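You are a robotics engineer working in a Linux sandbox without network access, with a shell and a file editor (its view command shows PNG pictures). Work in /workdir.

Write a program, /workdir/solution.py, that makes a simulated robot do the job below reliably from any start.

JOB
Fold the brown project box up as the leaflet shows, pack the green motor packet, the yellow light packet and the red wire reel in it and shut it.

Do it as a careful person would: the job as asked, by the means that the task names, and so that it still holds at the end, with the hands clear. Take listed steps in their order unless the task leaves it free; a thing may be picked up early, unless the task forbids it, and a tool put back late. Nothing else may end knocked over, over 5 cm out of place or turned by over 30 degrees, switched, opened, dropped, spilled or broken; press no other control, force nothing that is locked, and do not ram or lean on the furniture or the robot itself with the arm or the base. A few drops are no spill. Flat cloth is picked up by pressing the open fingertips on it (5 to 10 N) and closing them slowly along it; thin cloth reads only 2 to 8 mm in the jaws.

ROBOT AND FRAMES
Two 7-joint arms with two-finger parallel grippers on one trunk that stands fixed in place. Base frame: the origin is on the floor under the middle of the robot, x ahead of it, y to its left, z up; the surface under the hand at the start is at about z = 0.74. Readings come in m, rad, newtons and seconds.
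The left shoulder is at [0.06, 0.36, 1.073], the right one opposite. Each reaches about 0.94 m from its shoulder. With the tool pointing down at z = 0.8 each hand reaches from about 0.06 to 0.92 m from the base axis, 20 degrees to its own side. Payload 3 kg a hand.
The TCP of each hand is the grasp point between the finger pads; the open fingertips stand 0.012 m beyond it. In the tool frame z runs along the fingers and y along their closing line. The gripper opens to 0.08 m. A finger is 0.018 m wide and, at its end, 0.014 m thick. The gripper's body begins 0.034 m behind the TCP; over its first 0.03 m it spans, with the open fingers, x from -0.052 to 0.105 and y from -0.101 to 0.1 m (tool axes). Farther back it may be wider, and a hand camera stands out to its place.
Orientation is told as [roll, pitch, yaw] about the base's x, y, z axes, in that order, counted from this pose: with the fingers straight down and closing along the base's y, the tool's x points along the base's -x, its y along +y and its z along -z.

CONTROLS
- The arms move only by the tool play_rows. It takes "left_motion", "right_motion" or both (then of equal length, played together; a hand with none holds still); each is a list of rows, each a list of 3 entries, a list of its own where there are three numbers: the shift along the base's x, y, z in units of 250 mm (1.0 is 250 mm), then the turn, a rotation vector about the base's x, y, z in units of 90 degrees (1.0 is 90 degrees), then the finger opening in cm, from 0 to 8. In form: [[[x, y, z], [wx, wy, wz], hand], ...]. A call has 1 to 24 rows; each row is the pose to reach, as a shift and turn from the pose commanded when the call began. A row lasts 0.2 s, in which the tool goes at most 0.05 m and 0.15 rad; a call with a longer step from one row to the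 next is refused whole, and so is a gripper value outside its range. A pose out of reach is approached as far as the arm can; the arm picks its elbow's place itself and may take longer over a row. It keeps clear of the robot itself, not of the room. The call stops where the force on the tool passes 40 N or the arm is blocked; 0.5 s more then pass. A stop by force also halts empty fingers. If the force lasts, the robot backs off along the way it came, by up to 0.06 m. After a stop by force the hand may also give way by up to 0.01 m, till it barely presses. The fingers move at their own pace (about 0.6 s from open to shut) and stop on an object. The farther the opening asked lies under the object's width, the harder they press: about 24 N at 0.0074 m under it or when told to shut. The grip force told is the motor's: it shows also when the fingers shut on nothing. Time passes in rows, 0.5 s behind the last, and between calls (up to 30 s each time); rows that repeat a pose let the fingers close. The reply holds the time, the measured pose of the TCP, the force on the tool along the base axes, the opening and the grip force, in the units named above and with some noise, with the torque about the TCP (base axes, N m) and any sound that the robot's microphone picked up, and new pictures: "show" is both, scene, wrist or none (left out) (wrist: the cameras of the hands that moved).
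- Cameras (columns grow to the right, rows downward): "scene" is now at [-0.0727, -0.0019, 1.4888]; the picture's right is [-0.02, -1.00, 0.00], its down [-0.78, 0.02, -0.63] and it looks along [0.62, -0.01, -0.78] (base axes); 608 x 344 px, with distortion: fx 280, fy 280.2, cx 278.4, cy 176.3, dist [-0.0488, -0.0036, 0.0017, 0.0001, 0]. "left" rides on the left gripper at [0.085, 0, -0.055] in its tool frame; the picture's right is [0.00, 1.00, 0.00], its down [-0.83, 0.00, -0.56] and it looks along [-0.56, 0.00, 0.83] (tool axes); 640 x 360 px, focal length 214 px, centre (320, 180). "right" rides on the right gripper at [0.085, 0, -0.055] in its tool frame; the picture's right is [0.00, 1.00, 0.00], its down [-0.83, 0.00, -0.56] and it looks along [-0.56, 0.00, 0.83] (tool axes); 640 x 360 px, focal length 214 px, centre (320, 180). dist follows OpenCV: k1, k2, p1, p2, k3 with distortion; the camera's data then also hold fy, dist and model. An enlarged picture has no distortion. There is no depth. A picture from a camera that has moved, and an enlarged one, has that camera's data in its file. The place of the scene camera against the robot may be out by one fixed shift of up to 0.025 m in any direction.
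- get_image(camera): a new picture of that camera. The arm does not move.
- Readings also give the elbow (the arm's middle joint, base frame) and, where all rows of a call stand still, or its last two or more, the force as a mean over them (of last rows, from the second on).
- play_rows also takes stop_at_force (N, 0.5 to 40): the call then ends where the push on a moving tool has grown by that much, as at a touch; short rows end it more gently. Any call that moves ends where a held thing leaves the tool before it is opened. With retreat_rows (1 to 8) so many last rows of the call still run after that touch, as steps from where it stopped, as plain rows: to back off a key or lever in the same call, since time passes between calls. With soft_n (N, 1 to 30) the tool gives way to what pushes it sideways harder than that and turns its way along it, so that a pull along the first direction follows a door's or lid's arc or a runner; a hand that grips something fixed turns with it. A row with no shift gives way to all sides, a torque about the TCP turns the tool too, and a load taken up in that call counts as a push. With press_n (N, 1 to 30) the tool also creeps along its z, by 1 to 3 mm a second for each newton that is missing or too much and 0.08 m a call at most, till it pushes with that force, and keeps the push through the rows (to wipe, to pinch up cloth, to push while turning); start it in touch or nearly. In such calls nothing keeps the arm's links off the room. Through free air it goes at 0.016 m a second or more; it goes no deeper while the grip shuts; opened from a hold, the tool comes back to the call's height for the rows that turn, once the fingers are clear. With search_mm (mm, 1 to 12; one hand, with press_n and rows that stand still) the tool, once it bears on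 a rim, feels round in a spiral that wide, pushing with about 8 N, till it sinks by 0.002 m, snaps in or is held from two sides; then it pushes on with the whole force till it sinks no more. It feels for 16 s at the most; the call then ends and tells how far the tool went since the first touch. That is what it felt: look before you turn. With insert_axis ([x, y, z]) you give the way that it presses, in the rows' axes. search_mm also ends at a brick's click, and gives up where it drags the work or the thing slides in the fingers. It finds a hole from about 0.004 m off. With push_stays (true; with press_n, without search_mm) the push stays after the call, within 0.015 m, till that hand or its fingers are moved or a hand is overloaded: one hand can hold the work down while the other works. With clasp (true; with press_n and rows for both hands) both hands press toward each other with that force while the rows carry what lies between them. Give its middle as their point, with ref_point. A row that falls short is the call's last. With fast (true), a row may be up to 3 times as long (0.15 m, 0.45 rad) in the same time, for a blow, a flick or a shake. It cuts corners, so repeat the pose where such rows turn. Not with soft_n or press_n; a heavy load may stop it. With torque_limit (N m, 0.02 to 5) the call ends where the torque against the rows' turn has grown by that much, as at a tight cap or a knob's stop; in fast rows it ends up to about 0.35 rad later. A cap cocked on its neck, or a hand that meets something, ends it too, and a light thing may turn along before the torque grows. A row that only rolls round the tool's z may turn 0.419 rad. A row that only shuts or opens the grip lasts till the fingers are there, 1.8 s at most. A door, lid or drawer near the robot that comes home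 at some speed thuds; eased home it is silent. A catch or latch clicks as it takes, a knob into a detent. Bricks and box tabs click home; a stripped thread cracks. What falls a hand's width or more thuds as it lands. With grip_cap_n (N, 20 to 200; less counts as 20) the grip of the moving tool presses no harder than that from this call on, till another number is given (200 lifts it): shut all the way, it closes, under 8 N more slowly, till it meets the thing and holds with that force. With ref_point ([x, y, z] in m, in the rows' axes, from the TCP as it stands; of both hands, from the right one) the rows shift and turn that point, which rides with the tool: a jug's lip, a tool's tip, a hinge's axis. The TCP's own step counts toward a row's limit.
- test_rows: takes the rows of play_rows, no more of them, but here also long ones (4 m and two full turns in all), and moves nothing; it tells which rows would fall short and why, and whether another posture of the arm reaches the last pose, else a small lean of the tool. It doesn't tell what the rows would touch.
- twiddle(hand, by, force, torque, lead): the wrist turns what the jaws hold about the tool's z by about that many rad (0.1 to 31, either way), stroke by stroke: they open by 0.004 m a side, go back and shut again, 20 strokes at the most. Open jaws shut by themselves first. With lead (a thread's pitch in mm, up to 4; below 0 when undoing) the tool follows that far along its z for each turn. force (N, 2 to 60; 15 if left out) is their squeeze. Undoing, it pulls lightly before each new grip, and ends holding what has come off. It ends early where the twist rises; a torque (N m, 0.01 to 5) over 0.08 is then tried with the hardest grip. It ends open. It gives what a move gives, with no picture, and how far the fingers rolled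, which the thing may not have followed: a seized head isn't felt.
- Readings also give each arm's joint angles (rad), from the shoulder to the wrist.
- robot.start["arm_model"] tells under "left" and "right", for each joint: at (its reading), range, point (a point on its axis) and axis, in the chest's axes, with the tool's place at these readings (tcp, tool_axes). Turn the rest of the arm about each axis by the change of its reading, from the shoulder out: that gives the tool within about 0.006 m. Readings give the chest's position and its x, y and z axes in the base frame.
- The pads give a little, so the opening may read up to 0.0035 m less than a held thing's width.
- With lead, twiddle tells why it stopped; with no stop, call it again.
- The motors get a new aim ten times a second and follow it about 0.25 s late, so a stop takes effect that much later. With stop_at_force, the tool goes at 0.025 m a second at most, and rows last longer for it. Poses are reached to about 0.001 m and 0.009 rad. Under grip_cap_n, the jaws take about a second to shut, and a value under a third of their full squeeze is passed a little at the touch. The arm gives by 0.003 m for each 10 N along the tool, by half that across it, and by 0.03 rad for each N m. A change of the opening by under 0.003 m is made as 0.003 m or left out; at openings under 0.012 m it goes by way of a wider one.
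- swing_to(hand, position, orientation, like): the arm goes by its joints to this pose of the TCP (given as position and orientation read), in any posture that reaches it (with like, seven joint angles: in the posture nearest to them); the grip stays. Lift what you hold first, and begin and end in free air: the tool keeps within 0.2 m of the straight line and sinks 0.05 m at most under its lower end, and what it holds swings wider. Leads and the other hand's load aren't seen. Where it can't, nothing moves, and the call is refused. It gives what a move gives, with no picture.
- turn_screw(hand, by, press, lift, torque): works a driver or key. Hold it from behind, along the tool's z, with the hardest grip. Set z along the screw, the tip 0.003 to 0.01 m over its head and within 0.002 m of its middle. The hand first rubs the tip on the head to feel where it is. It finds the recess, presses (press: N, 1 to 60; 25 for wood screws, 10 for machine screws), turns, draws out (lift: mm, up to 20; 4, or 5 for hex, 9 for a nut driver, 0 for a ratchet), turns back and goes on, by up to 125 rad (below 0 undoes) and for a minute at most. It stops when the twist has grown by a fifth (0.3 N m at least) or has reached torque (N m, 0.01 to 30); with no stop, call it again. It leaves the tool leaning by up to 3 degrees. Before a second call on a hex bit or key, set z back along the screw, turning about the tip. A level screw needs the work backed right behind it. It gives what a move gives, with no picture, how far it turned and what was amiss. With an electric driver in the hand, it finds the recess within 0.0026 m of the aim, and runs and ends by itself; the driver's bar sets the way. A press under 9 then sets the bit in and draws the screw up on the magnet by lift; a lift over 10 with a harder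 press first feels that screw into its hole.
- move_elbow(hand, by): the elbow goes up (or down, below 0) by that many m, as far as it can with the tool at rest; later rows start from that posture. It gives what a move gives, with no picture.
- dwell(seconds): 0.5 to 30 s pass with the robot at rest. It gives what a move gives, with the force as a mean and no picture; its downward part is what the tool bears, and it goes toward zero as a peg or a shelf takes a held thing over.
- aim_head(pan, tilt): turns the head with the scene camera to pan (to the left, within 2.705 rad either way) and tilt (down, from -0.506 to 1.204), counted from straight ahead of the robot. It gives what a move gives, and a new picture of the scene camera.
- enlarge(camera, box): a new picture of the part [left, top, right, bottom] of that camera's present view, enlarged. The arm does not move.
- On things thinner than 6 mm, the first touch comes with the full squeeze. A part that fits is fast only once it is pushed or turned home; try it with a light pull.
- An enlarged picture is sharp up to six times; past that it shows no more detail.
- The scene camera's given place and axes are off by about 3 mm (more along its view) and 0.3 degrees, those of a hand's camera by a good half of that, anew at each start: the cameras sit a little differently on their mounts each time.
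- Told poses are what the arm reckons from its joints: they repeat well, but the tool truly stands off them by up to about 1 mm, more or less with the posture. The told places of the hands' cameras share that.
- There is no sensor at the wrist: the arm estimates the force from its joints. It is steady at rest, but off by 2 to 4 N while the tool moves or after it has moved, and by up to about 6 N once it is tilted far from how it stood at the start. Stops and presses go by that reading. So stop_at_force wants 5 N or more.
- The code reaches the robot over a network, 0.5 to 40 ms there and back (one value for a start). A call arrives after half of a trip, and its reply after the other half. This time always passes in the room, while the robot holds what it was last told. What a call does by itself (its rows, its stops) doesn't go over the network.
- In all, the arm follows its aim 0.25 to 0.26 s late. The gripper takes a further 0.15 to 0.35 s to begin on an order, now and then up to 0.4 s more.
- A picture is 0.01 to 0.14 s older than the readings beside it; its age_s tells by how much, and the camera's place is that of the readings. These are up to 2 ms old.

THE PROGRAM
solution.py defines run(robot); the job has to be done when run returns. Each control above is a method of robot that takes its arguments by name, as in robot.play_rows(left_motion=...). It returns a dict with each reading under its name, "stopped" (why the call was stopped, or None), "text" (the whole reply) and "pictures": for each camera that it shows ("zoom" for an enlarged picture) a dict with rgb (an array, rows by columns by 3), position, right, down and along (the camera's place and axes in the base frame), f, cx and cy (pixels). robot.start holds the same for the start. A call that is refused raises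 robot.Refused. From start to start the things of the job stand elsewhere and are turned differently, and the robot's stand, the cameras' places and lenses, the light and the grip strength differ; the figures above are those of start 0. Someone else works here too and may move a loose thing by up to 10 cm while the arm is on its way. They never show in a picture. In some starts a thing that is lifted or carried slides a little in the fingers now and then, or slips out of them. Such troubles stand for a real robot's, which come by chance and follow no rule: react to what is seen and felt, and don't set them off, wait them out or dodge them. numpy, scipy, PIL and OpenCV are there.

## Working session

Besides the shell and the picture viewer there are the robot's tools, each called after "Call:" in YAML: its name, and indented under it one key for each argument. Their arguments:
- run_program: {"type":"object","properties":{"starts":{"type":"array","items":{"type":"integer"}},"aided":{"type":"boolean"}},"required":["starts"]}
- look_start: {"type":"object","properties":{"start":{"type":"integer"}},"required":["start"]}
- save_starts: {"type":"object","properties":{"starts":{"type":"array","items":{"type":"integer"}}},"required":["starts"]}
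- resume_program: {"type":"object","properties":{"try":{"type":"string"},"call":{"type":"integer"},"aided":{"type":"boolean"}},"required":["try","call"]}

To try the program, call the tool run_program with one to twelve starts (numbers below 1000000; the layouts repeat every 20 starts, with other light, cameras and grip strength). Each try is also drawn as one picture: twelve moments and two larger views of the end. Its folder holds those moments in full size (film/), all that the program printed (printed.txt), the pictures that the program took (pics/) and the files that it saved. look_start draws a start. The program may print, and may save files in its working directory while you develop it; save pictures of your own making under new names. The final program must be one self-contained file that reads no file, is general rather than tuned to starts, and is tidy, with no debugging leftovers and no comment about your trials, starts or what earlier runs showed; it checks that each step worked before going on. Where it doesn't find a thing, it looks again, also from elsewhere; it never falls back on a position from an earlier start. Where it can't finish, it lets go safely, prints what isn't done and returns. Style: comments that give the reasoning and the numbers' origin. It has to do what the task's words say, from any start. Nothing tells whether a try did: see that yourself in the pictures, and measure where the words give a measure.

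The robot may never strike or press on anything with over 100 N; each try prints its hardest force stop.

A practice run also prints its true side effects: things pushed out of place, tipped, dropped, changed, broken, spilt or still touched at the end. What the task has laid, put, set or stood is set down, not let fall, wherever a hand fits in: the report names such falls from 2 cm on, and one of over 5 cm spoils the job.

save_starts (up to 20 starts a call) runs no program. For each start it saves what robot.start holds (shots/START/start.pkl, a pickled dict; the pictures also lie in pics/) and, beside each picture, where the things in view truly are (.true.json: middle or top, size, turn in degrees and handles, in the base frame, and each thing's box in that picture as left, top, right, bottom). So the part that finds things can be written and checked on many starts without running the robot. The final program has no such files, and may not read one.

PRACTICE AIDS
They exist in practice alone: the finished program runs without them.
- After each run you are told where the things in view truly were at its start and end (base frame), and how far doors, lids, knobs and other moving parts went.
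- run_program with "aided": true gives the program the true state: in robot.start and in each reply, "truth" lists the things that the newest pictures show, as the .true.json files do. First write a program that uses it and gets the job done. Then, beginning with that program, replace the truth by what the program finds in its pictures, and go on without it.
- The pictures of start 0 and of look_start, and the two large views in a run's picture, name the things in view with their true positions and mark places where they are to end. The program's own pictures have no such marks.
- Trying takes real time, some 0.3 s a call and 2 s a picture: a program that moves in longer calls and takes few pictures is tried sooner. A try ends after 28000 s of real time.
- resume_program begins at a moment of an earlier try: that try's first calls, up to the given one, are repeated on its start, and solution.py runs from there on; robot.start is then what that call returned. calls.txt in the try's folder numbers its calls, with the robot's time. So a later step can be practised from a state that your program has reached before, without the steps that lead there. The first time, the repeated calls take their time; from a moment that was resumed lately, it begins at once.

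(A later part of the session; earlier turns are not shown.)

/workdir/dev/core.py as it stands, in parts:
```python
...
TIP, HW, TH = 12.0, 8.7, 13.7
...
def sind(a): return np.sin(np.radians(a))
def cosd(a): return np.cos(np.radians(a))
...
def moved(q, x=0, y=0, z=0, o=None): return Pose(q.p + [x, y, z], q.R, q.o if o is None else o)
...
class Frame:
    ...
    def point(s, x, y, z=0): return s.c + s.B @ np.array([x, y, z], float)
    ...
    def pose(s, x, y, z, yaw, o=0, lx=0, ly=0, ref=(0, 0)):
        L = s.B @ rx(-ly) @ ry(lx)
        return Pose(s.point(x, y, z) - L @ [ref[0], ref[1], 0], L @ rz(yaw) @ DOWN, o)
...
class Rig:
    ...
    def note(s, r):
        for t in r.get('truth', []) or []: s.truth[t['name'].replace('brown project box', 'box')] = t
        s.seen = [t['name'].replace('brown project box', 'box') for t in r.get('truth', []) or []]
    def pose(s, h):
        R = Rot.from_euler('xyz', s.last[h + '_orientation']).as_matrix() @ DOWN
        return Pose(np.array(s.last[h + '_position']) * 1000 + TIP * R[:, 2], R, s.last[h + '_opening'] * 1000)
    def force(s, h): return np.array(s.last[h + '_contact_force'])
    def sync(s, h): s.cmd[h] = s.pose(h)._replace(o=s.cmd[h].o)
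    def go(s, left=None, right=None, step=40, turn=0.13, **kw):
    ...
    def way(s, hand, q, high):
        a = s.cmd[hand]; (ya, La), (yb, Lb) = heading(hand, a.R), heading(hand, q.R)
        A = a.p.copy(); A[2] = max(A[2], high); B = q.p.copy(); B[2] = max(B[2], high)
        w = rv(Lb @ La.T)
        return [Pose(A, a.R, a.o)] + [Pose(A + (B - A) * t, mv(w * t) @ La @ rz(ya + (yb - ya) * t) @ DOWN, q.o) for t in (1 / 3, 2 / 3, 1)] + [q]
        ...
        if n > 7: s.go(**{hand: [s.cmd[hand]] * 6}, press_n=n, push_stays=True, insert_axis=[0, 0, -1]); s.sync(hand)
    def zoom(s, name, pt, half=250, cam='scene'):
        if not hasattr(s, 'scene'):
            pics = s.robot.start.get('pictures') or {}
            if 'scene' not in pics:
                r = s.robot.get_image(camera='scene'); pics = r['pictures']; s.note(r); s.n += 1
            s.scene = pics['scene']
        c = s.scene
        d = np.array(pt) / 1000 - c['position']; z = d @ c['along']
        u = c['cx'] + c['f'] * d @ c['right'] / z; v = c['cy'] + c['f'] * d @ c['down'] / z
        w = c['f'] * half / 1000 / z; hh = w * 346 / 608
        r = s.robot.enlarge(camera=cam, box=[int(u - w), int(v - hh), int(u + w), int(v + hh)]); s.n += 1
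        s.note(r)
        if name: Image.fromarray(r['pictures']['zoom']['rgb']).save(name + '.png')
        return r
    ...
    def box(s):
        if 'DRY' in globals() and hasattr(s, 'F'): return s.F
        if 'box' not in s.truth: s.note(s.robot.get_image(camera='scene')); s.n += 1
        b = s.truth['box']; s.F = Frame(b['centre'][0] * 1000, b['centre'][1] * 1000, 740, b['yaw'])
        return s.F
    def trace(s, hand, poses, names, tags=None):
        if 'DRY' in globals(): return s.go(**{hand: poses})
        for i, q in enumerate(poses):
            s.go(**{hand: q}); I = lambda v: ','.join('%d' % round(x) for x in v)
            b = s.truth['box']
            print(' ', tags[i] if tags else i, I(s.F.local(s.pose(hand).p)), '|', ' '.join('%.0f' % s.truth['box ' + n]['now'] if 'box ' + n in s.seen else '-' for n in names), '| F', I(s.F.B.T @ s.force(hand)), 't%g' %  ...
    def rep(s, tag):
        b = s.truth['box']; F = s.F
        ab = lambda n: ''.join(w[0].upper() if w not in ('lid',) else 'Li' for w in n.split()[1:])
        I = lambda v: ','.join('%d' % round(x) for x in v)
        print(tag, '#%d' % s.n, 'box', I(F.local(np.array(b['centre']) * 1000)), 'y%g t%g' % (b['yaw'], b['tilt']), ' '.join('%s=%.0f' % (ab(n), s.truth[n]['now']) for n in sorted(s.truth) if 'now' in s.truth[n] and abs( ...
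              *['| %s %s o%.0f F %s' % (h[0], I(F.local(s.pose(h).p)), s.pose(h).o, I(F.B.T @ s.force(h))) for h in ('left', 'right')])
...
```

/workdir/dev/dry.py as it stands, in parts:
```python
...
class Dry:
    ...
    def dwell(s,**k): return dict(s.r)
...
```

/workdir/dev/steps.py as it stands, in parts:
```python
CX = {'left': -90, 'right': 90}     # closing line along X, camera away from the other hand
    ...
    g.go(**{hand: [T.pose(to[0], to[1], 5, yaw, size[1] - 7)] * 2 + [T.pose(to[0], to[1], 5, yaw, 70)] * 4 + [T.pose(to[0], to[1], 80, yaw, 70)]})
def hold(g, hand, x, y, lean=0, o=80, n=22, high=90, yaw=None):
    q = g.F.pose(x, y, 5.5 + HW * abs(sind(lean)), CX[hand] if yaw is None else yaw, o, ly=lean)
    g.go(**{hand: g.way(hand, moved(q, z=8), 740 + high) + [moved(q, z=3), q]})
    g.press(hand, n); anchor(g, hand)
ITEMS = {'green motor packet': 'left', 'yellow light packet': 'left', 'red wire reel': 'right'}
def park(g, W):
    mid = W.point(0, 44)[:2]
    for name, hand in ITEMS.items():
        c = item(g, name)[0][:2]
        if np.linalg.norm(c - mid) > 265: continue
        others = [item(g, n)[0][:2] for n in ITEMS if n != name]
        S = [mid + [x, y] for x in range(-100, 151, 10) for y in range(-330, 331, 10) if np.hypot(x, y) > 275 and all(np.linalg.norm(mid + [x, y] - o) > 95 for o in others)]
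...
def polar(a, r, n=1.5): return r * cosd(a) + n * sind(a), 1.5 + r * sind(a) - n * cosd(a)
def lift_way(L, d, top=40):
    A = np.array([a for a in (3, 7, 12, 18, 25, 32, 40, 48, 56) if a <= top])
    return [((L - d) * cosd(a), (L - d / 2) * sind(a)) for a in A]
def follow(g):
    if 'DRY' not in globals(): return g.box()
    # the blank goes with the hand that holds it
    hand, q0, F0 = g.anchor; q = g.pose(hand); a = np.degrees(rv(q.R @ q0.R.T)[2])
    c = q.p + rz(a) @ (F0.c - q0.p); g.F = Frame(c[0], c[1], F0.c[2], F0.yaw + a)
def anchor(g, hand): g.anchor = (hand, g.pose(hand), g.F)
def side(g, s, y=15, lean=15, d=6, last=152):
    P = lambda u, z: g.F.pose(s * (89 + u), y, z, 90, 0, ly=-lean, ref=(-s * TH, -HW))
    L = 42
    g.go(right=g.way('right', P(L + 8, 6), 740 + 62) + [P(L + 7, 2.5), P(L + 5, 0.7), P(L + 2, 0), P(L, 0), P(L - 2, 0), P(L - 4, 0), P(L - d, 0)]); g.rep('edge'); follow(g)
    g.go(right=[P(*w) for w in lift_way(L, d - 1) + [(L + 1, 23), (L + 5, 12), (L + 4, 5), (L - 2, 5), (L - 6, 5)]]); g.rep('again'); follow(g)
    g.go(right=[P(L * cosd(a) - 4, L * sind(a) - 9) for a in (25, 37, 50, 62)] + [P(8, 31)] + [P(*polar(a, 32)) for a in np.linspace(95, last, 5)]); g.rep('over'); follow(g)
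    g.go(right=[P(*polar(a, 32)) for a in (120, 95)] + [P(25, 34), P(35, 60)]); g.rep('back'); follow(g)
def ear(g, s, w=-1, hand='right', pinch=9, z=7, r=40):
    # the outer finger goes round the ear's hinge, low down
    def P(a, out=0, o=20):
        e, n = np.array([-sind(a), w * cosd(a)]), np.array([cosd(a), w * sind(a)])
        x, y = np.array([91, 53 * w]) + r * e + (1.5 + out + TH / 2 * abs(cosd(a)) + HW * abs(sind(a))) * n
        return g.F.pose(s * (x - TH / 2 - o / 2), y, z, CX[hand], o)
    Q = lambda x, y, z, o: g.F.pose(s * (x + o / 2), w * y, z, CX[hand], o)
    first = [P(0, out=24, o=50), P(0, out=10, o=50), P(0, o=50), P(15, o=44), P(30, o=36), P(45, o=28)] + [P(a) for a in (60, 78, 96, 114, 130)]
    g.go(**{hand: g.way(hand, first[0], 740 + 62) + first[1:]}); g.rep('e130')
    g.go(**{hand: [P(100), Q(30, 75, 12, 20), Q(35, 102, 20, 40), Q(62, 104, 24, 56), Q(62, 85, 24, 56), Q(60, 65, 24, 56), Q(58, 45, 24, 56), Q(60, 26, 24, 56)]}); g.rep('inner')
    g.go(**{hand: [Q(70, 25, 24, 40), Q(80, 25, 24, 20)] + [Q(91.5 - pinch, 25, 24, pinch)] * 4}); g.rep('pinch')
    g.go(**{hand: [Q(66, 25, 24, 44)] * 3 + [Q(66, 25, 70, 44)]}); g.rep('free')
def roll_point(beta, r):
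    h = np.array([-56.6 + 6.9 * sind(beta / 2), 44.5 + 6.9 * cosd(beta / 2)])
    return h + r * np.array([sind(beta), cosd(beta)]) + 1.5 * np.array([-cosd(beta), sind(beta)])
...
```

```bash
cd /workdir/dev
python3 - <<'E'
s=open('core.py').read()
s=s.replace("    def zoom(s,","    def wait(s, t): s.last = s.robot.dwell(seconds=t); s.note(s.last); s.n += 1\n    def zoom(s,")
open('core.py','w').write(s)
s=open('steps.py').read()
a=s.index('def side('); b=s.index('def ear(')
s=s[:a]+'''def side(g, s, y=15, lean=15, d=6, last=153):
    P = lambda u, z: g.F.pose(s * (89 + u), y, z, 90, 0, ly=-lean, ref=(-s * TH, -HW))
    L = 42
    g.go(right=g.way('right', P(L + 8, 6), 740 + 62) + [P(L + 7, 2.5), P(L + 5, 0.7), P(L + 2, 0.2), P(L, 0.2), P(L - 2, 0.2), P(L - 4, 0.2), P(L - d, 0.2)]); g.rep('edge'); follow(g)
    g.go(right=[P(*w) for w in lift_way(L, d - 1) + [(L + 1, 23), (L + 5, 12), (L + 4, 4), (L + 2, 2)]]); g.rep('rest'); follow(g)
    g.go(right=[P(L - 3, 2), P(L - 6, 3)] + [P(L * cosd(a) - 4, L * sind(a) - 9) for a in (25, 37, 50, 62)] + [P(8, 31)] + [P(*polar(a, 32)) for a in np.linspace(95, last, 5)]); g.wait(10); g.rep('over')
    g.go(right=[P(*polar(a, 32)) for a in (120, 95)] + [P(25, 34), P(35, 60)]); g.rep('back'); follow(g)
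'''+s[b:]
s=s.replace("pinch=9, z=7","pinch=15, z=7").replace("pinch)] * 4}); g.rep('pinch')","pinch)] * 2}); g.wait(8); g.rep('pinch')").replace("Q(91.5 - pinch, 25","Q(90.5 - pinch, 25").replace("; g.rep('e130')","").replace("; g.rep('inner')","")
a=s.index('def roll_point')
s=s[:a]+'''FR = ['front wall', 'wall top', 'inner wall', 'left front ear', 'left side', 'right side']
def curl(fw, beta, r):
    d = lambda a: np.array([-cosd(a), sind(a)])
    return np.array([-56.6, 1.5]) + 43 * d(fw) + 6.9 * d(fw + .56 * beta) + r * d(fw + beta) + 1.5 * d(fw + beta - 90)
def front_up(g, d=5):
    P = lambda u, z, roll=0: g.F.pose(0, -56.6 - u, z, 0, 0, ly=-roll, ref=(0, TH))
    L = 88.4
    g.go(right=g.way('right', P(L + 8, 6), 740 + 70) + [P(L + 7, 2.5), P(L + 5, 0.7), P(L + 2, 0.2), P(L, 0.2), P(L - 2, 0.2), P(L - 4, 0.2), P(L - d, 0.2)]); g.rep('edge'); follow(g)
    g.go(right=[P((L - 5 + min(a, 15) / 8) * cosd(a), (L - 4) * sind(a), max(0, a - 15) / 2) for a in (2, 4, 7, 11, 15, 20, 26, 32, 39)]); g.wait(4); g.rep('lifted')
    g.go(right=[P(L - 4, 45, 10), P(L + 8, 35, 6), P(L + 8, 8), P(L + 4, 2)]); g.rep('rest')
    A = ((5, 81), (12, 80), (20, 79), (30, 77), (42, 74), (54, 71), (66, 68), (78, 66), (90, 64))
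    g.go(right=[P(L - 3, 1.5), P(L - 6, 2)] + [P(R * cosd(a), R * sind(a), min(a / 1.5, 12 + a / 4)) for a, R in A]); g.wait(6); g.rep('up')
    g.go(right=[P(45, 60, 28), P(80, 55, 20)]); g.rep('off'); follow(g)
def front_roll(g, o=36, r=31):
    P = lambda y, z, roll=0, ref=TH: g.F.pose(0, y, z, 0, o, ly=-roll, ref=(0, o / 2 + ref))
    g.go(right=P(*curl(30, 10, r), 22))
    A = ((45, 12), (60, 14), (72, 18), (80, 28), (83, 42), (85, 56), (85, 70), (85, 84), (86, 96))
    g.trace('right', [P(*curl(a, b, r), 22) for a, b in A], FR, A)
    g.zoom('b1', g.F.point(0, -20, 30), 150)
    A = ((88, 110, 22, 10), (90, 125, 18, 5))
    g.trace('right', [P(*curl(a, b, r), w, ref) for a, b, w, ref in A], FR, A)
    g.go(left=[moved(g.cmd['left'], z=10), moved(g.cmd['left'], y=40, z=60), moved(g.cmd['left'], y=120, z=90)]); g.rep('unheld')
    Q = lambda o, z, roll=0: g.F.pose(0, -58.1, z - o * sind(roll), 0, o, ly=-roll, ref=(0, -o / 2))
    A = ((33, 28, 10), (30, 22, 0), (24, 16, 0), (16, 14, 0), (12, 14, 0), (6, 14, 0), (6, 14, 0))
    g.trace('right', [Q(*a) for a in A], FR, A)
    g.go(right=[g.F.pose(0, -53, 14, 0, 40)] * 4 + [g.F.pose(0, -53, 80, 0, 40), g.F.pose(0, -153, 120, 0, 40)]); g.rep('free')
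'''
open('steps.py','w').write(s)
E
cat > t2.py <<'E'
def main(g):
    if 'DRY' in globals():
        hold(g, 'left', 0, 112, lean=22)
    anchor(g, 'left')
    side(g, 1); side(g, -1)
    ear(g, -1); follow(g); ear(g, 1); follow(g)
    g.go(right=g.way('right', g.F.pose(0, -160, 70, 0), 810))
    hold(g, 'left', 0, 30, lean=17, high=50)
    g.box(); anchor(g, 'left'); g.rep('held')
    front_up(g)
    hold(g, 'left', 0, 82, lean=28, high=25); g.box(); anchor(g, 'left'); g.rep('held')
    g.zoom('a1', g.F.point(0, -20, 30), 150)
    front_roll(g)
    g.zoom('b2', g.F.point(0, -20, 30), 150); g.rep('end')
E
./mk t2
```

```text
edge 5; rest 6; [!7 arms -32 r11] over 8; [!8 arms -25 r0] back 9; [!9 arms -22 r3] edge 10; rest 11; over 13; back 14; pinch 18; free 19; [!18 arms -2 r7] [!19 arms -3 r2] pinch 23; [!20 arms -3 r0] free 24; held 28; edge 29; lifted 31; rest 32; up 34; off 35; held 38; [!37 gap 29 r1] [!38 gap 26 r0] unheld 44; free 46; end 47; 
time 86
```

Call:
resume_program:
  try: "025_start0"
  call: 23
  aided: true

```text
start 0: the program ran to its end; ended at 177 s after 49 calls; force stops 1, the hardest at 45 N; side effects: hk box inner is still touched; hk box back is still touched; picture: runs/036_start0/film.png
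truly, at the start (base frame, m): brown project box middle [0.541, 0.001, 0.741], turned -74.0 degrees; green motor packet middle [0.624, 0.235, 0.75], turned -130.0 degrees; brown project box inside top [0.542, 0.002, 0.743], turned -74.0 degrees; yellow light packet middle [0.434, 0.17, 0.749], turned 28.0 degrees; red wire reel middle [0.583, -0.242, 0.75], turned 102.0 degrees; brown project box right back ear middle [0.646, -0.083, 0.741], turned to 0.0 degrees (shut 90.0, open 0.0); brown project box right side middle [0.571, -0.105, 0.741], turned to 0.0 degrees (shut 90.0, open 0.0); deck spacer middle [0.586, 0.52, 0.766], turned 90.0 degrees; brass thumb nut middle [0.526, 0.52, 0.754], turned 90.0 degrees; brown project box right lid wing middle [0.716, -0.052, 0.741], turned to 0.0 degrees (shut 90.0, open 0.0); brown project box left back ear middle [0.585, 0.129, 0.741], turned to 0.0 degrees (shut 90.0, open 0.0); brown project box right front ear middle [0.494, -0.127, 0.741], turned to -0.0 degrees (shut 90.0, open 0.0); rover battery middle [0.466, 0.527, 0.755], turned -90.0 degrees; brown project box left lid wing middle [0.661, 0.14, 0.741], turned to 0.0 degrees (shut 90.0, open 0.0); brown project box left side middle [0.51, 0.108, 0.741], turned to 0.0 degrees (shut 90.0, open 0.0); deck spacer middle [0.586, 0.57, 0.766], turned 90.0 degrees
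truly, at the end (base frame, m): brown project box middle [0.535, -0.03, 0.741], turned 3.0 degrees; brown project box inside top [0.535, -0.028, 0.743], turned 3.0 degrees; yellow light packet middle [0.433, 0.274, 0.749], turned 0.0 degrees; red wire reel middle [0.584, -0.258, 0.75], turned 102.0 degrees; brown project box wall top middle [0.537, -0.08, 0.786], turned to 58.6 degrees (shut 90.0, open 0.0); brown project box back wall middle [0.531, 0.048, 0.741], turned to -0.0 degrees (shut 90.0, open 0.0); brown project box inner wall middle [0.536, -0.057, 0.794], turned to 7.7 degrees (shut 90.0, open 0.0); brown project box front wall middle [0.537, -0.085, 0.763], turned to 94.7 degrees (shut 90.0, open 0.0); brown project box lid middle [0.528, 0.121, 0.742], turned to 0.4 degrees (shut 90.0, open 0.0); brown project box right front ear middle [0.607, -0.067, 0.768], turned to 117.8 degrees (shut 90.0, open 0.0); brown project box left front ear middle [0.467, -0.073, 0.768], turned to 118.2 degrees (shut 90.0, open 0.0); brown project box left back ear middle [0.438, 0.043, 0.762], turned to -0.3 degrees (shut 90.0, open 0.0); brown project box right back ear middle [0.625, 0.052, 0.762], turned to -0.1 degrees (shut 90.0, open 0.0); brown project box right side middle [0.629, -0.026, 0.763], turned to 77.5 degrees (shut 90.0, open 0.0); brown project box left side middle [0.441, -0.034, 0.763], turned to 77.7 degrees (shut 90.0, open 0.0); brown project box left lid wing middle [0.428, 0.119, 0.742], turned to 0.4 degrees (shut 90.0, open 0.0)
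truly, parts that move: brown project box right back ear turns from 90 (shut) to 0 (open) degrees: 0 at the start, -12.6 to 0 on the way, -0.1 at the end; brown project box right side turns from 90 (shut) to 0 (open) degrees: 0 at the start, 0 to 142.2 on the way, 77.5 at the end; brown project box right lid wing turns from 90 (shut) to 0 (open) degrees: 0 at the start, 0 to 0.3 on the way, 0.3 at the end; brown project box left back ear turns from 90 (shut) to 0 (open) degrees: 0 at the start, -8.2 to 0.2 on the way, -0.3 at the end; brown project box right front ear turns from 90 (shut) to 0 (open) degrees: -0 at the start, -12.3 to 163.9 on the way, 117.8 at the end; brown project box left lid wing turns from 90 (shut) to 0 (open) degrees: 0 at the start, 0 to 0.4 on the way, 0.4 at the end; brown project box left side turns from 90 (shut) to 0 (open) degrees: 0 at the start, 0 to 140.1 on the way, 77.7 at the end; brown project box lid turns from 90 (shut) to 0 (open) degrees: 0.1 at the start, -0.1 to 0.5 on the way, 0.4 at the end
1,-1,2
rest #2 box -1,0,2 y-1 t0 RS=12 | l 1,112,6 o80 F -6,2,22 | r 147,24,4 o0 F 1,-1,0
over #4 box 0,0,1 y-1 t0 RBE=-13 RFE=-12 RS=142 | l 0,112,6 o80 F -6,2,22 | r 77,24,24 o0 F 3,-1,8
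back #5 box 0,0,2 y-1 t0 RS=84 | l 0,112,6 o80 F -6,2,22 | r 137,23,62 o0 F 1,1,0
edge #6 box 2,0,2 y0 t0 RS=84 | l 1,112,6 o80 F -3,1,20 | r -143,23,3 o0 F -9,0,8
rest #7 box 5,0,2 y1 t0 LS=6 RS=84 | l 4,112,6 o80 F -2,-1,22 | r -147,24,4 o0 F -1,3,0
over #9 box 6,3,1 y3 t0 LBE=-8 LFE=-8 LS=140 RS=84 | l 3,113,6 o79 F 6,0,22 | r -75,24,22 o0 F -2,2,8
back #10 box 6,3,2 y3 t0 LS=83 RS=84 | l 2,113,6 o79 F 6,1,22 | r -138,23,61 o0 F -1,2,2
pinch #14 box 0,0,2 y3 t0 LFE=162 LS=91 | l 0,110,6 o79 F 3,0,23 | r -83,-25,23 o15 F -2,1,1
free #15 box 0,0,2 y3 t0 LFE=97 LS=75 RS=84 | l 0,110,6 o79 F 5,-1,20 | r -88,-25,69 o44 F 0,2,-1
pinch #19 box 0,0,2 y2 t0 RFE=164 RS=90 | l 0,110,6 o79 F 3,0,23 | r 83,-25,23 o14 F 1,3,0
free #20 box 0,0,2 y2 t0 LS=75 RFE=98 RS=76 | l 0,110,6 o79 F 3,0,22 | r 88,-25,69 o44 F -1,0,1
held #24 box 0,0,1 y3 t0 LFE=96 LS=75 RFE=96 RS=76 | l 3,30,5 o80 F -6,4,23 | r -1,-159,70 o0 F -2,0,0
edge #25 box 1,0,1 y3 t0 LFE=96 LS=75 RFE=96 RS=76 | l 4,31,5 o80 F -5,5,23 | r 1,-160,0 o0 F 0,-16,2
lifted #27 box 0,1,1 y3 t0 FW=19 IW=14 LFE=96 LS=75 RFE=96 RS=76 WT=21 | l 3,31,5 o80 F -5,6,22 | r 1,-138,51 o0 F 0,-7,2
rest #28 box 0,1,1 y3 t0 FW=5 LFE=96 LS=75 RFE=96 RS=76 WT=7 | l 4,31,5 o80 F -4,6,22 | r 0,-162,2 o0 F -1,1,1
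up #30 box 0,1,1 y3 t0 FW=84 IW=4 LFE=96 LS=75 RFE=96 RS=76 WT=15 | l 4,31,5 o80 F -3,4,21 | r 1,-68,57 o0 F 1,-3,3
off #31 box 0,1,1 y3 t0 FW=47 LFE=96 LS=75 RFE=96 RS=76 WT=10 | l 4,31,5 o80 F -3,4,20 | r 0,-149,50 o0 F 0,1,2
held #34 box 0,0,1 y3 t0 FW=47 LFE=96 LS=75 RFE=96 WT=9 | l -1,82,7 o80 F -6,3,22 | r 0,-150,50 o0 F 2,2,1
  (45, 12) 0,-139,51 | 47 9 1 96 75 - | F 1,0,2 
  (60, 14) 0,-121,61 | 60 9 1 96 75 - | F 1,1,0 t1
  (72, 18) 0,-102,68 | 73 11 2 96 75 - | F 1,-2,3 t1
  (80, 28) 0,-86,68 | 85 12 3 96 75 - | F 1,0,0 
  (83, 42) 1,-73,65 | 92 16 5 98 75 - | F 1,0,3 
  (85, 56) 1,-64,60 | 95 24 10 109 - 76 | F 1,-1,7 
  (85, 70) 1,-59,54 | 95 35 13 111 - 76 | F 1,0,7 
  (85, 84) 1,-54,48 | 95 50 12 112 76 76 | F 2,2,9 
  (86, 96) 2,-52,45 | 95 58 12 118 78 77 | F -1,-1,21 
STOP stopped in row 1 (right hand): the force on the tool passed its limit at 45 N (the readings are from after the stop); the commande
quit #49 box 2,0,1 y3 t0 FW=95 IW=8 LFE=118 LS=78 RFE=118 RS=78 WT=59 | l 0,82,7 o80 F -1,2,2 | r 3,-52,46 o36 F 0,-1,7
```

```bash
cd /workdir/dev
cat > t3.py <<'E'
N = ['right side', 'right front ear']
def main(g):
    s, y, lean, d = 1, 15, 15, 6
    P = lambda u, z: g.F.pose(s * (89 + u), y, z, 90, 0, ly=-lean, ref=(-s * TH, -HW))
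    L = 42
    g.go(right=g.way('right', P(L + 8, 6), 740 + 62) + [P(L + 7, 2.5), P(L + 5, 0.7), P(L + 2, 0), P(L, 0), P(L - 2, 0), P(L - 4, 0), P(L - d, 0)])
    g.go(right=[P(*w) for w in lift_way(L, d - 1) + [(L + 1, 23), (L + 5, 12), (L + 4, 4), (L + 2, 2)]])
    g.go(right=[P(L - 3, 2), P(L - 6, 3)] + [P(L * cosd(a) - 4, L * sind(a) - 9) for a in (25, 37, 50, 62)] + [P(8, 31)] + [P(*polar(a, 32)) for a in np.linspace(95, 150, 5)])
    g.trace('right', [P(*polar(a, 32)) for a in (153, 157, 161, 165)], N)
    g.wait(12); g.rep('over')
    g.go(right=[P(*polar(a, 32)) for a in (120, 95)] + [P(25, 34), P(35, 60)]); g.rep('back'); follow(g)
    w, hand, z, r = -1, 'right', 7, 40
    def P(a, out=0, o=20):
        e, n = np.array([-sind(a), w * cosd(a)]), np.array([cosd(a), w * sind(a)])
        x, y = np.array([91, 53 * w]) + r * e + (1.5 + out + TH / 2 * abs(cosd(a)) + HW * abs(sind(a))) * n
        return g.F.pose(s * (x - TH / 2 - o / 2), y, z, CX[hand], o)
    Q = lambda x, y, z, o: g.F.pose(s * (x + o / 2), w * y, z, CX[hand], o)
    g.go(right=g.way(hand, P(0, out=24, o=50), 740 + 62) + [P(0, out=10, o=50)])
    g.trace('right', [P(15, o=44), P(45, o=28), P(78), P(114), P(130), P(100), Q(30, 75, 12, 20), Q(35, 102, 20, 40), Q(62, 104, 24, 56), Q(60, 65, 24, 56), Q(60, 26, 24, 56), Q(70, 25, 24, 36), Q(70, 25, 24, 20), Q(70, 25, 24, 20)], N)
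    g.wait(6)
    g.trace('right', [Q(60, 28, 24, 34), Q(50, 45, 24, 44), Q(48, 70, 24, 46), Q(48, 70, 60, 46)], N)
E
./mk t3 n
```

```text
(no output)
```

Call:
resume_program:
  try: "025_start0"
  call: 23
  aided: true

```text
start 0: the program ran to its end; ended at 106 s after 29 calls; force stops 0; side effects: hk box lid is still touched; picture: runs/037_start0/film.png
truly, at the start (base frame, m): brown project box middle [0.541, 0.001, 0.741], turned -74.0 degrees; green motor packet middle [0.624, 0.235, 0.75], turned -130.0 degrees; brown project box inside top [0.542, 0.002, 0.743], turned -74.0 degrees; yellow light packet middle [0.434, 0.17, 0.749], turned 28.0 degrees; red wire reel middle [0.583, -0.242, 0.75], turned 102.0 degrees; brown project box right back ear middle [0.646, -0.083, 0.741], turned to 0.0 degrees (shut 90.0, open 0.0); brown project box right side middle [0.571, -0.105, 0.741], turned to 0.0 degrees (shut 90.0, open 0.0); deck spacer middle [0.586, 0.52, 0.766], turned 90.0 degrees; brass thumb nut middle [0.526, 0.52, 0.754], turned 90.0 degrees; brown project box right lid wing middle [0.716, -0.052, 0.741], turned to 0.0 degrees (shut 90.0, open 0.0); brown project box left back ear middle [0.585, 0.129, 0.741], turned to 0.0 degrees (shut 90.0, open 0.0); brown project box right front ear middle [0.494, -0.127, 0.741], turned to -0.0 degrees (shut 90.0, open 0.0); rover battery middle [0.466, 0.527, 0.755], turned -90.0 degrees; brown project box left lid wing middle [0.661, 0.14, 0.741], turned to 0.0 degrees (shut 90.0, open 0.0); brown project box left side middle [0.51, 0.108, 0.741], turned to 0.0 degrees (shut 90.0, open 0.0); deck spacer middle [0.586, 0.57, 0.766], turned 90.0 degrees
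truly, at the end (base frame, m): brown project box middle [0.522, -0.033, 0.742], turned 0.0 degrees; green motor packet middle [0.644, 0.264, 0.75], turned -180.0 degrees; brown project box inside top [0.522, -0.031, 0.743], turned 0.0 degrees; yellow light packet middle [0.433, 0.274, 0.749], turned 0.0 degrees; red wire reel middle [0.584, -0.258, 0.75], turned 102.0 degrees; brown project box lid middle [0.523, 0.119, 0.741], turned to 0.2 degrees (shut 90.0, open 0.0); brown project box back wall middle [0.523, 0.046, 0.741], turned to -0.2 degrees (shut 90.0, open 0.0); brown project box right front ear middle [0.584, -0.088, 0.764], turned to 87.6 degrees (shut 90.0, open 0.0); brown project box right side middle [0.612, -0.033, 0.763], turned to 88.6 degrees (shut 90.0, open 0.0); brown project box front wall middle [0.522, -0.111, 0.742], turned to 0.0 degrees (shut 90.0, open 0.0); brown project box right back ear middle [0.617, 0.044, 0.763], turned to -11.7 degrees (shut 90.0, open 0.0); brown project box lid flap middle [0.524, 0.187, 0.741], turned to 0.0 degrees (shut 90.0, open 0.0); brown project box wall top middle [0.521, -0.136, 0.742], turned to -0.0 degrees (shut 90.0, open 0.0); brown project box right lid wing middle [0.623, 0.12, 0.742], turned to 0.3 degrees (shut 90.0, open 0.0); brown project box left lid wing middle [0.423, 0.122, 0.742], turned to 0.3 degrees (shut 90.0, open 0.0); brown project box inner wall middle [0.521, -0.16, 0.742], turned to -0.0 degrees (shut 90.0, open 0.0)
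truly, parts that move: brown project box right back ear turns from 90 (shut) to 0 (open) degrees: 0 at the start, -27.8 to 0 on the way, -11.7 at the end; brown project box right side turns from 90 (shut) to 0 (open) degrees: 0 at the start, 0 to 148.2 on the way, 88.6 at the end; brown project box right lid wing turns from 90 (shut) to 0 (open) degrees: 0 at the start, 0 to 0.3 on the way, 0.3 at the end; brown project box left back ear turns from 90 (shut) to 0 (open) degrees: 0 at the start, 0 to 1 on the way, 0.9 at the end; brown project box right front ear turns from 90 (shut) to 0 (open) degrees: -0 at the start, -27.8 to 158.2 on the way, 87.6 at the end; brown project box left lid wing turns from 90 (shut) to 0 (open) degrees: 0 at the start, 0 to 0.3 on the way, 0.3 at the end; brown project box left side turns from 90 (shut) to 0 (open) degrees: 0 at the start, 0 to 0.2 on the way, 0.2 at the end; brown project box lid turns from 90 (shut) to 0 (open) degrees: 0.1 at the start, 0.1 to 0.3 on the way, 0.2 at the end
  0 77,24,24 | 139 -4 | F 3,-1,10 
  1 77,24,23 | 140 -7 | F 2,-2,12 
  2 76,24,23 | 142 -10 | F 3,-1,15 
  3 75,24,21 | 143 -13 | F 3,2,16 
over #8 box -1,-1,1 y-1 t0 RBE=-28 RFE=-28 RS=148 | l 0,111,6 o80 F -5,1,22 | r 74,24,19 o0 F 2,0,14
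back #9 box -1,-1,2 y-1 t0 RBE=-12 RFE=-12 RS=88 | l 0,111,6 o80 F -5,1,21 | r 137,24,61 o0 F 1,2,-1
  0 62,-94,7 | 89 12 | F 0,1,2 
  1 51,-90,7 | 90 42 | F 0,-1,0 
  2 38,-73,7 | 89 76 | F -1,0,2 
  3 33,-48,6 | 88 125 | F 0,0,2 
  4 36,-37,8 | 81 140 | F 0,-1,2 
  5 33,-57,7 | 78 103 | F 0,0,1 
  6 40,-75,12 | 78 74 | F 0,0,2 
  7 55,-102,20 | 78 69 | F 0,1,2 
  8 90,-104,23 | 78 69 | F 0,2,1 
  9 88,-65,23 | 78 88 | F 2,0,0 
  10 88,-26,23 | 78 139 | F -1,1,1 
  11 89,-25,23 | 76 149 | F -1,1,0 
  12 81,-25,23 | 92 158 | F 1,0,-2 
  13 81,-25,23 | 90 154 | F -1,0,-2 
  0 78,-28,23 | 88 140 | F -1,1,1 
  1 72,-45,24 | 89 115 | F -1,1,2 
  2 72,-70,24 | 89 88 | F -1,1,2 
  3 72,-70,59 | 89 88 | F 0,0,0
```

```bash
cd /workdir/dev
python3 - <<'E'
s=open('steps.py').read()
s=s.replace("last=153","last=165").replace("np.linspace(95, last, 5)]); g.wait(10)","(95, 110, 125, 138, 148, 154, 160, last)]); g.wait(12)")
a=s.index("    first = [P(0, out=24"); b=s.index("FR = [")
s=s[:a]+'''    first = [P(0, out=30, o=50), P(0, out=12, o=50), P(0, o=50), P(15, o=44), P(30, o=36), P(45, o=28)] + [P(a) for a in (60, 78, 96, 114, 128)]
    g.go(**{hand: g.way(hand, first[0], 740 + 62) + first[1:]})
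    g.go(**{hand: [P(100), Q(30, 75, 12, 20), Q(35, 102, 20, 40), Q(58, 104, 24, 56), Q(58, 85, 24, 56), Q(58, 65, 24, 56), Q(56, 45, 24, 56), Q(60, 26, 24, 50), Q(66, 25, 24, 36), Q(70, 25, 24, 20), Q(70, 25, 24, 20)]}); g.wait(6); g.rep('pinch')
    g.go(**{hand: [Q(60, 28, 24, 30), Q(50, 45, 24, 41), Q(48, 70, 24, 46), Q(48, 70, 60, 46)]}); g.rep('free')
'''+s[b:]
a=s.index('def front_roll')
s=s[:a]+'''def front_roll(g, o=40, r=29):
    P = lambda y, z, roll=0, ref=TH: g.F.pose(0, y, z, 0, o, ly=-roll, ref=(0, o / 2 + ref))
    g.go(right=[P(*curl(a, b, r), 22) for a, b in ((30, 10), (45, 12), (60, 14), (72, 16), (82, 20))])
    g.trace('right', [P(*curl(a, b, r), 22) for a, b in ((88, 30), (90, 45), (90, 58))], FR)
    A = ((-27, 59, 22), (-24, 54, 22), (-23, 49, 22), (-23, 44, 22), (-24, 39, 22), (-26, 34, 22))
    g.trace('right', [P(*a, 0) for a in A], FR, A)
    g.zoom('b1', g.F.point(0, -20, 30), 150)
    g.go(left=[moved(g.cmd['left'], z=10), moved(g.cmd['left'], y=40, z=60), moved(g.cmd['left'], y=120, z=90)]); g.rep('unheld')
    Q = lambda o, z, roll=0: g.F.pose(0, -58.1, z - o * sind(roll), 0, o, ly=-roll, ref=(0, -o / 2))
    A = ((32, 29, 12), (29, 23, 3), (24, 17, 0), (16, 14, 0), (12, 14, 0), (6, 14, 0), (6, 14, 0))
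    g.trace('right', [Q(*a) for a in A], FR, A)
    g.go(right=[g.F.pose(0, -53, 14, 0, 40)] * 4 + [g.F.pose(0, -53, 80, 0, 40), g.F.pose(0, -153, 120, 0, 40)]); g.rep('free')
'''
for t in ("; g.rep('edge')","; g.rep('rest')","; g.rep('lifted')"): s=s.replace(t,"")
open('steps.py','w').write(s)
E
./mk t2
```

```text
[!7 arms -33 r14] over 8; [!8 arms -25 r0] back 9; [!9 arms -23 r3] over 13; back 14; pinch 17; free 18; [!17 arms -3 r8] pinch 21; free 22; held 26; up 32; off 33; held 36; unheld 42; free 44; end 45; 
time 86
```

Call:
resume_program:
  try: "025_start0"
  call: 23
  aided: true

```text
start 0: the program ran to its end; ended at 134 s after 22 calls; force stops 1, the hardest at 40 N; side effects: hk box lid is still touched; picture: runs/038_start0/film.png
truly, at the start (base frame, m): brown project box middle [0.541, 0.001, 0.741], turned -74.0 degrees; green motor packet middle [0.624, 0.235, 0.75], turned -130.0 degrees; brown project box inside top [0.542, 0.002, 0.743], turned -74.0 degrees; yellow light packet middle [0.434, 0.17, 0.749], turned 28.0 degrees; red wire reel middle [0.583, -0.242, 0.75], turned 102.0 degrees; brown project box right back ear middle [0.646, -0.083, 0.741], turned to 0.0 degrees (shut 90.0, open 0.0); brown project box right side middle [0.571, -0.105, 0.741], turned to 0.0 degrees (shut 90.0, open 0.0); deck spacer middle [0.586, 0.52, 0.766], turned 90.0 degrees; brass thumb nut middle [0.526, 0.52, 0.754], turned 90.0 degrees; brown project box right lid wing middle [0.716, -0.052, 0.741], turned to 0.0 degrees (shut 90.0, open 0.0); brown project box left back ear middle [0.585, 0.129, 0.741], turned to 0.0 degrees (shut 90.0, open 0.0); brown project box right front ear middle [0.494, -0.127, 0.741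], turned to -0.0 degrees (shut 90.0, open 0.0); rover battery middle [0.466, 0.527, 0.755], turned -90.0 degrees; brown project box left lid wing middle [0.661, 0.14, 0.741], turned to 0.0 degrees (shut 90.0, open 0.0); brown project box left side middle [0.51, 0.108, 0.741], turned to 0.0 degrees (shut 90.0, open 0.0); deck spacer middle [0.586, 0.57, 0.766], turned 90.0 degrees
truly, at the end (base frame, m): brown project box middle [0.53, -0.032, 0.742], turned 2.0 degrees; brown project box inside top [0.53, -0.03, 0.743], turned 2.0 degrees; yellow light packet middle [0.433, 0.274, 0.749], turned 0.0 degrees; red wire reel middle [0.584, -0.258, 0.75], turned 102.0 degrees; brown project box lid middle [0.525, 0.119, 0.741], turned to 0.1 degrees (shut 90.0, open 0.0); brown project box back wall middle [0.527, 0.047, 0.742], turned to -0.1 degrees (shut 90.0, open 0.0); brown project box inner wall middle [0.534, -0.159, 0.742], turned to -0.0 degrees (shut 90.0, open 0.0); brown project box wall top middle [0.533, -0.135, 0.742], turned to -0.0 degrees (shut 90.0, open 0.0); brown project box right back ear middle [0.622, 0.048, 0.763], turned to -12.0 degrees (shut 90.0, open 0.0); brown project box left back ear middle [0.432, 0.042, 0.763], turned to -13.4 degrees (shut 90.0, open 0.0); brown project box lid flap middle [0.523, 0.188, 0.742], turned to 0.1 degrees (shut 90.0, open 0.0); brown project box right lid wing middle [0.625, 0.125, 0.742], turned to 0.3 degrees (shut 90.0, open 0.0); brown project box left lid wing middle [0.425, 0.119, 0.742], turned to 0.4 degrees (shut 90.0, open 0.0); brown project box front wall middle [0.532, -0.11, 0.742], turned to 0.1 degrees (shut 90.0, open 0.0); brown project box right front ear middle [0.594, -0.082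, 0.764], turned to 91.1 degrees (shut 90.0, open 0.0); brown project box left front ear middle [0.469, -0.086, 0.763], turned to 90.9 degrees (shut 90.0, open 0.0)
truly, parts that move: brown project box right back ear turns from 90 (shut) to 0 (open) degrees: 0 at the start, -28.4 to 0 on the way, -12 at the end; brown project box right side turns from 90 (shut) to 0 (open) degrees: 0 at the start, 0 to 148.4 on the way, 88 at the end; brown project box right lid wing turns from 90 (shut) to 0 (open) degrees: 0 at the start, 0 to 0.3 on the way, 0.3 at the end; brown project box left back ear turns from 90 (shut) to 0 (open) degrees: 0 at the start, -31.6 to 0.3 on the way, -13.4 at the end; brown project box right front ear turns from 90 (shut) to 0 (open) degrees: -0 at the start, -27.8 to 155.7 on the way, 91.1 at the end; brown project box left lid wing turns from 90 (shut) to 0 (open) degrees: 0 at the start, 0 to 0.4 on the way, 0.4 at the end; brown project box left side turns from 90 (shut) to 0 (open) degrees: 0 at the start, 0 to 149.2 on the way, 89 at the end; brown project box lid turns from 90 (shut) to 0 (open) degrees: 0.1 at the start, 0 to 0.3 on the way, 0.1 at the end
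over #4 box 0,0,1 y-1 t0 RBE=-28 RFE=-28 RS=148 | l 0,112,6 o80 F -5,2,21 | r 75,23,20 o0 F 1,-1,11
back #5 box 0,0,2 y-1 t0 RBE=-12 RFE=-12 RS=88 | l 0,112,6 o80 F -6,2,22 | r 138,23,61 o0 F 0,2,1
over #9 box 5,1,1 y2 t0 LBE=-32 LFE=-31 LS=149 RBE=-12 RS=88 | l 3,112,6 o80 F 4,1,21 | r -72,24,18 o0 F -3,1,14
back #10 box 5,1,2 y2 t0 LBE=-14 LFE=-13 LS=89 RBE=-12 RS=88 | l 3,112,6 o80 F 3,1,22 | r -137,23,61 o0 F 0,0,1
pinch #13 box -1,0,2 y2 t0 LBE=-13 LFE=156 LS=94 RBE=-12 | l 0,111,6 o80 F 2,1,22 | r -80,-25,23 o20 F 1,1,2
free #14 box 0,0,2 y2 t0 LBE=-13 LFE=91 LS=89 RBE=-12 | l 0,111,6 o80 F 2,2,23 | r -70,-70,60 o46 F 1,1,0
pinch #17 box -1,0,2 y2 t0 LBE=-13 RBE=-12 RFE=156 RS=89 | l 0,111,6 o80 F 2,1,22 | r 80,-25,24 o20 F 0,1,1
free #18 box -1,0,2 y2 t0 LBE=-13 RBE=-12 RFE=91 RS=88 | l 0,111,6 o80 F 1,2,23 | r 71,-70,59 o46 F -1,2,0
STOP stopped in row 2 (left hand): the force on the tool passed its limit at 40 N (the readings are from after the stop); the commanded
quit #22 box -1,0,2 y2 t0 LBE=-13 LFE=91 RBE=-12 RFE=91 | l 0,112,7 o80 F 0,2,-1 | r 1,-160,69 o0 F -1,0,1
```

```bash
cd /workdir; tail -6 runs/038_start0/calls.txt; cd dev; python3 - <<'E'
s=open('steps.py').read()
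s=s.replace("""    g.go(**{hand: g.way(hand, moved(q, z=8), 740 + high) + [moved(q, z=3), q]})""","""    g.go(**{hand: [moved(g.cmd[hand], z=z) for z in (1.5, 3, 6, 10)]})
    g.go(**{hand: g.way(hand, moved(q, z=8), 740 + high) + [moved(q, z=3), q]})""")
s=s.replace("g.go(left=[moved(g.cmd['left'], z=10), moved","g.go(left=[moved(g.cmd['left'], z=z) for z in (1.5, 3, 6, 10)] + [moved")
open('steps.py','w').write(s)
E
cat > t3.py <<'E'
def main(g):
    hold(g, 'left', 0, 30, lean=17, high=50)
    g.box(); anchor(g, 'left'); g.rep('held')
    front_up(g)
    hold(g, 'left', 0, 82, lean=28, high=25); g.box(); anchor(g, 'left'); g.rep('held')
    front_roll(g)
    g.zoom('b2', g.F.point(0, -20, 30), 150); g.rep('end')
E
./mk t3 n
```

```text
40 127.5 s dwell
41 129.0 s play_rows
42 132.9 s play_rows
43 133.7 s play_rows
44 133.8 s get_image
45 133.8 s enlarge
```

Call:
resume_program:
  try: "038_start0"
  call: 42
  aided: true

```text
start 0: the program ran to its end; ended at 136 s after 4 calls; force stops 1, the hardest at 40 N; side effects: none; picture: runs/039_start0/film.png
truly, at the start (base frame, m): brown project box middle [0.541, 0.001, 0.741], turned -74.0 degrees; green motor packet middle [0.624, 0.235, 0.75], turned -130.0 degrees; brown project box inside top [0.542, 0.002, 0.743], turned -74.0 degrees; yellow light packet middle [0.434, 0.17, 0.749], turned 28.0 degrees; red wire reel middle [0.583, -0.242, 0.75], turned 102.0 degrees; brown project box right back ear middle [0.646, -0.083, 0.741], turned to 0.0 degrees (shut 90.0, open 0.0); brown project box right side middle [0.571, -0.105, 0.741], turned to 0.0 degrees (shut 90.0, open 0.0); deck spacer middle [0.586, 0.52, 0.766], turned 90.0 degrees; brass thumb nut middle [0.526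, 0.52, 0.754], turned 90.0 degrees; brown project box right lid wing middle [0.716, -0.052, 0.741], turned to 0.0 degrees (shut 90.0, open 0.0); brown project box left back ear middle [0.585, 0.129, 0.741], turned to 0.0 degrees (shut 90.0, open 0.0); brown project box right front ear middle [0.494, -0.127, 0.741], turned to -0.0 degrees (shut 90.0, open 0.0); rover battery middle [0.466, 0.527, 0.755], turned -90.0 degrees; brown project box left lid wing middle [0.661, 0.14, 0.741], turned to 0.0 degrees (shut 90.0, open 0.0); brown project box left side middle [0.51, 0.108, 0.741], turned to 0.0 degrees (shut 90.0, open 0.0); deck spacer middle [0.586, 0.57, 0.766], turned 90.0 degrees
truly, at the end (base frame, m): brown project box middle [0.528, -0.032, 0.741], turned 2.0 degrees; green motor packet middle [0.644, 0.264, 0.75], turned -180.0 degrees; brown project box inside top [0.528, -0.03, 0.743], turned 2.0 degrees; yellow light packet middle [0.433, 0.274, 0.749], turned 0.0 degrees; red wire reel middle [0.584, -0.258, 0.75], turned 102.0 degrees; brown project box back wall middle [0.526, 0.047, 0.742], turned to 0.1 degrees (shut 90.0, open 0.0); brown project box inner wall middle [0.532, -0.159, 0.742], turned to -0.0 degrees (shut 90.0, open 0.0); brown project box left side middle [0.439, -0.034, 0.763], turned to 88.9 degrees (shut 90.0, open 0.0); brown project box right side middle [0.618, -0.029, 0.763], turned to 88.0 degrees (shut 90.0, open 0.0); brown project box wall top middle [0.531, -0.135, 0.742], turned to -0.0 degrees (shut 90.0, open 0.0); brown project box left back ear middle [0.431, 0.042, 0.763], turned to -13.4 degrees (shut 90.0, open 0.0); brown project box right back ear middle [0.621, 0.048, 0.763], turned to -12.0 degrees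 (shut 90.0, open 0.0); brown project box left front ear middle [0.467, -0.086, 0.763], turned to 90.9 degrees (shut 90.0, open 0.0); brown project box right front ear middle [0.592, -0.083, 0.764], turned to 91.0 degrees (shut 90.0, open 0.0); brown project box front wall middle [0.531, -0.11, 0.742], turned to 0.1 degrees (shut 90.0, open 0.0); brown project box lid middle [0.524, 0.12, 0.742], turned to -0.1 degrees (shut 90.0, open 0.0)
truly, parts that move: brown project box right back ear turns from 90 (shut) to 0 (open) degrees: 0 at the start, -28.4 to 0 on the way, -12 at the end; brown project box right side turns from 90 (shut) to 0 (open) degrees: 0 at the start, 0 to 148.4 on the way, 88 at the end; brown project box right lid wing turns from 90 (shut) to 0 (open) degrees: 0 at the start, 0 to 0.3 on the way, 0.3 at the end; brown project box left back ear turns from 90 (shut) to 0 (open) degrees: 0 at the start, -31.6 to 0.3 on the way, -13.4 at the end; brown project box right front ear turns from 90 (shut) to 0 (open) degrees: -0 at the start, -27.8 to 155.7 on the way, 91 at the end; brown project box left lid wing turns from 90 (shut) to 0 (open) degrees: 0 at the start, 0 to 0.4 on the way, 0.4 at the end; brown project box left side turns from 90 (shut) to 0 (open) degrees: 0 at the start, 0 to 149.2 on the way, 88.9 at the end; brown project box lid turns from 90 (shut) to 0 (open) degrees: 0.1 at the start, -0.1 to 0.3 on the way, -0.1 at the end
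STOP stopped in row 7 (left hand): the force on the tool passed its limit at 40 N (the readings are from after the stop); the commanded
quit #4 box -3,0,1 y2 t0 LBE=-13 LFE=91 LS=89 RBE=-12 RFE=91 RS=88 | l -4,32,6 o80 F -2,1,1 | r 1,-160,70 o0 F -1,1,-1
```

```bash
cd /workdir/dev
python3 - <<'E'
s=open('steps.py').read()
a=s.index('def hold('); b=s.index('ITEMS =')
s=s[:a]+'''def hold(g, hand, x, y, lean=0, o=80, n=22, high=90, yaw=None):
    q = g.F.pose(x, y, 3 + HW * abs(sind(lean)), CX[hand] if yaw is None else yaw, o, ly=lean)
    g.go(**{hand: [moved(g.cmd[hand], z=z) for z in (2, 5, 10)] + [moved(g.cmd[hand], z=20)]})
    if np.linalg.norm(g.pose(hand).p - g.cmd[hand].p) > 2: print('resync'); g.sync(hand)
    g.go(**{hand: g.way(hand, moved(q, z=10), 740 + high) + [moved(q, z=z) for z in (4, 2, 0.5, -0.5, -1.5, -2.5, -3)]})
    for k in range(3):
        f = g.force(hand)[2]
        if 'DRY' in globals() or abs(f - n) < 3: break
        print('hold', f); g.go(**{hand: [moved(g.cmd[hand], z=np.clip((f - n) / 6, -2, 2))] * 2})
    anchor(g, hand)
'''+s[b:]
open('steps.py','w').write(s)
E
./mk t3 n
```

```text
(no output)
```

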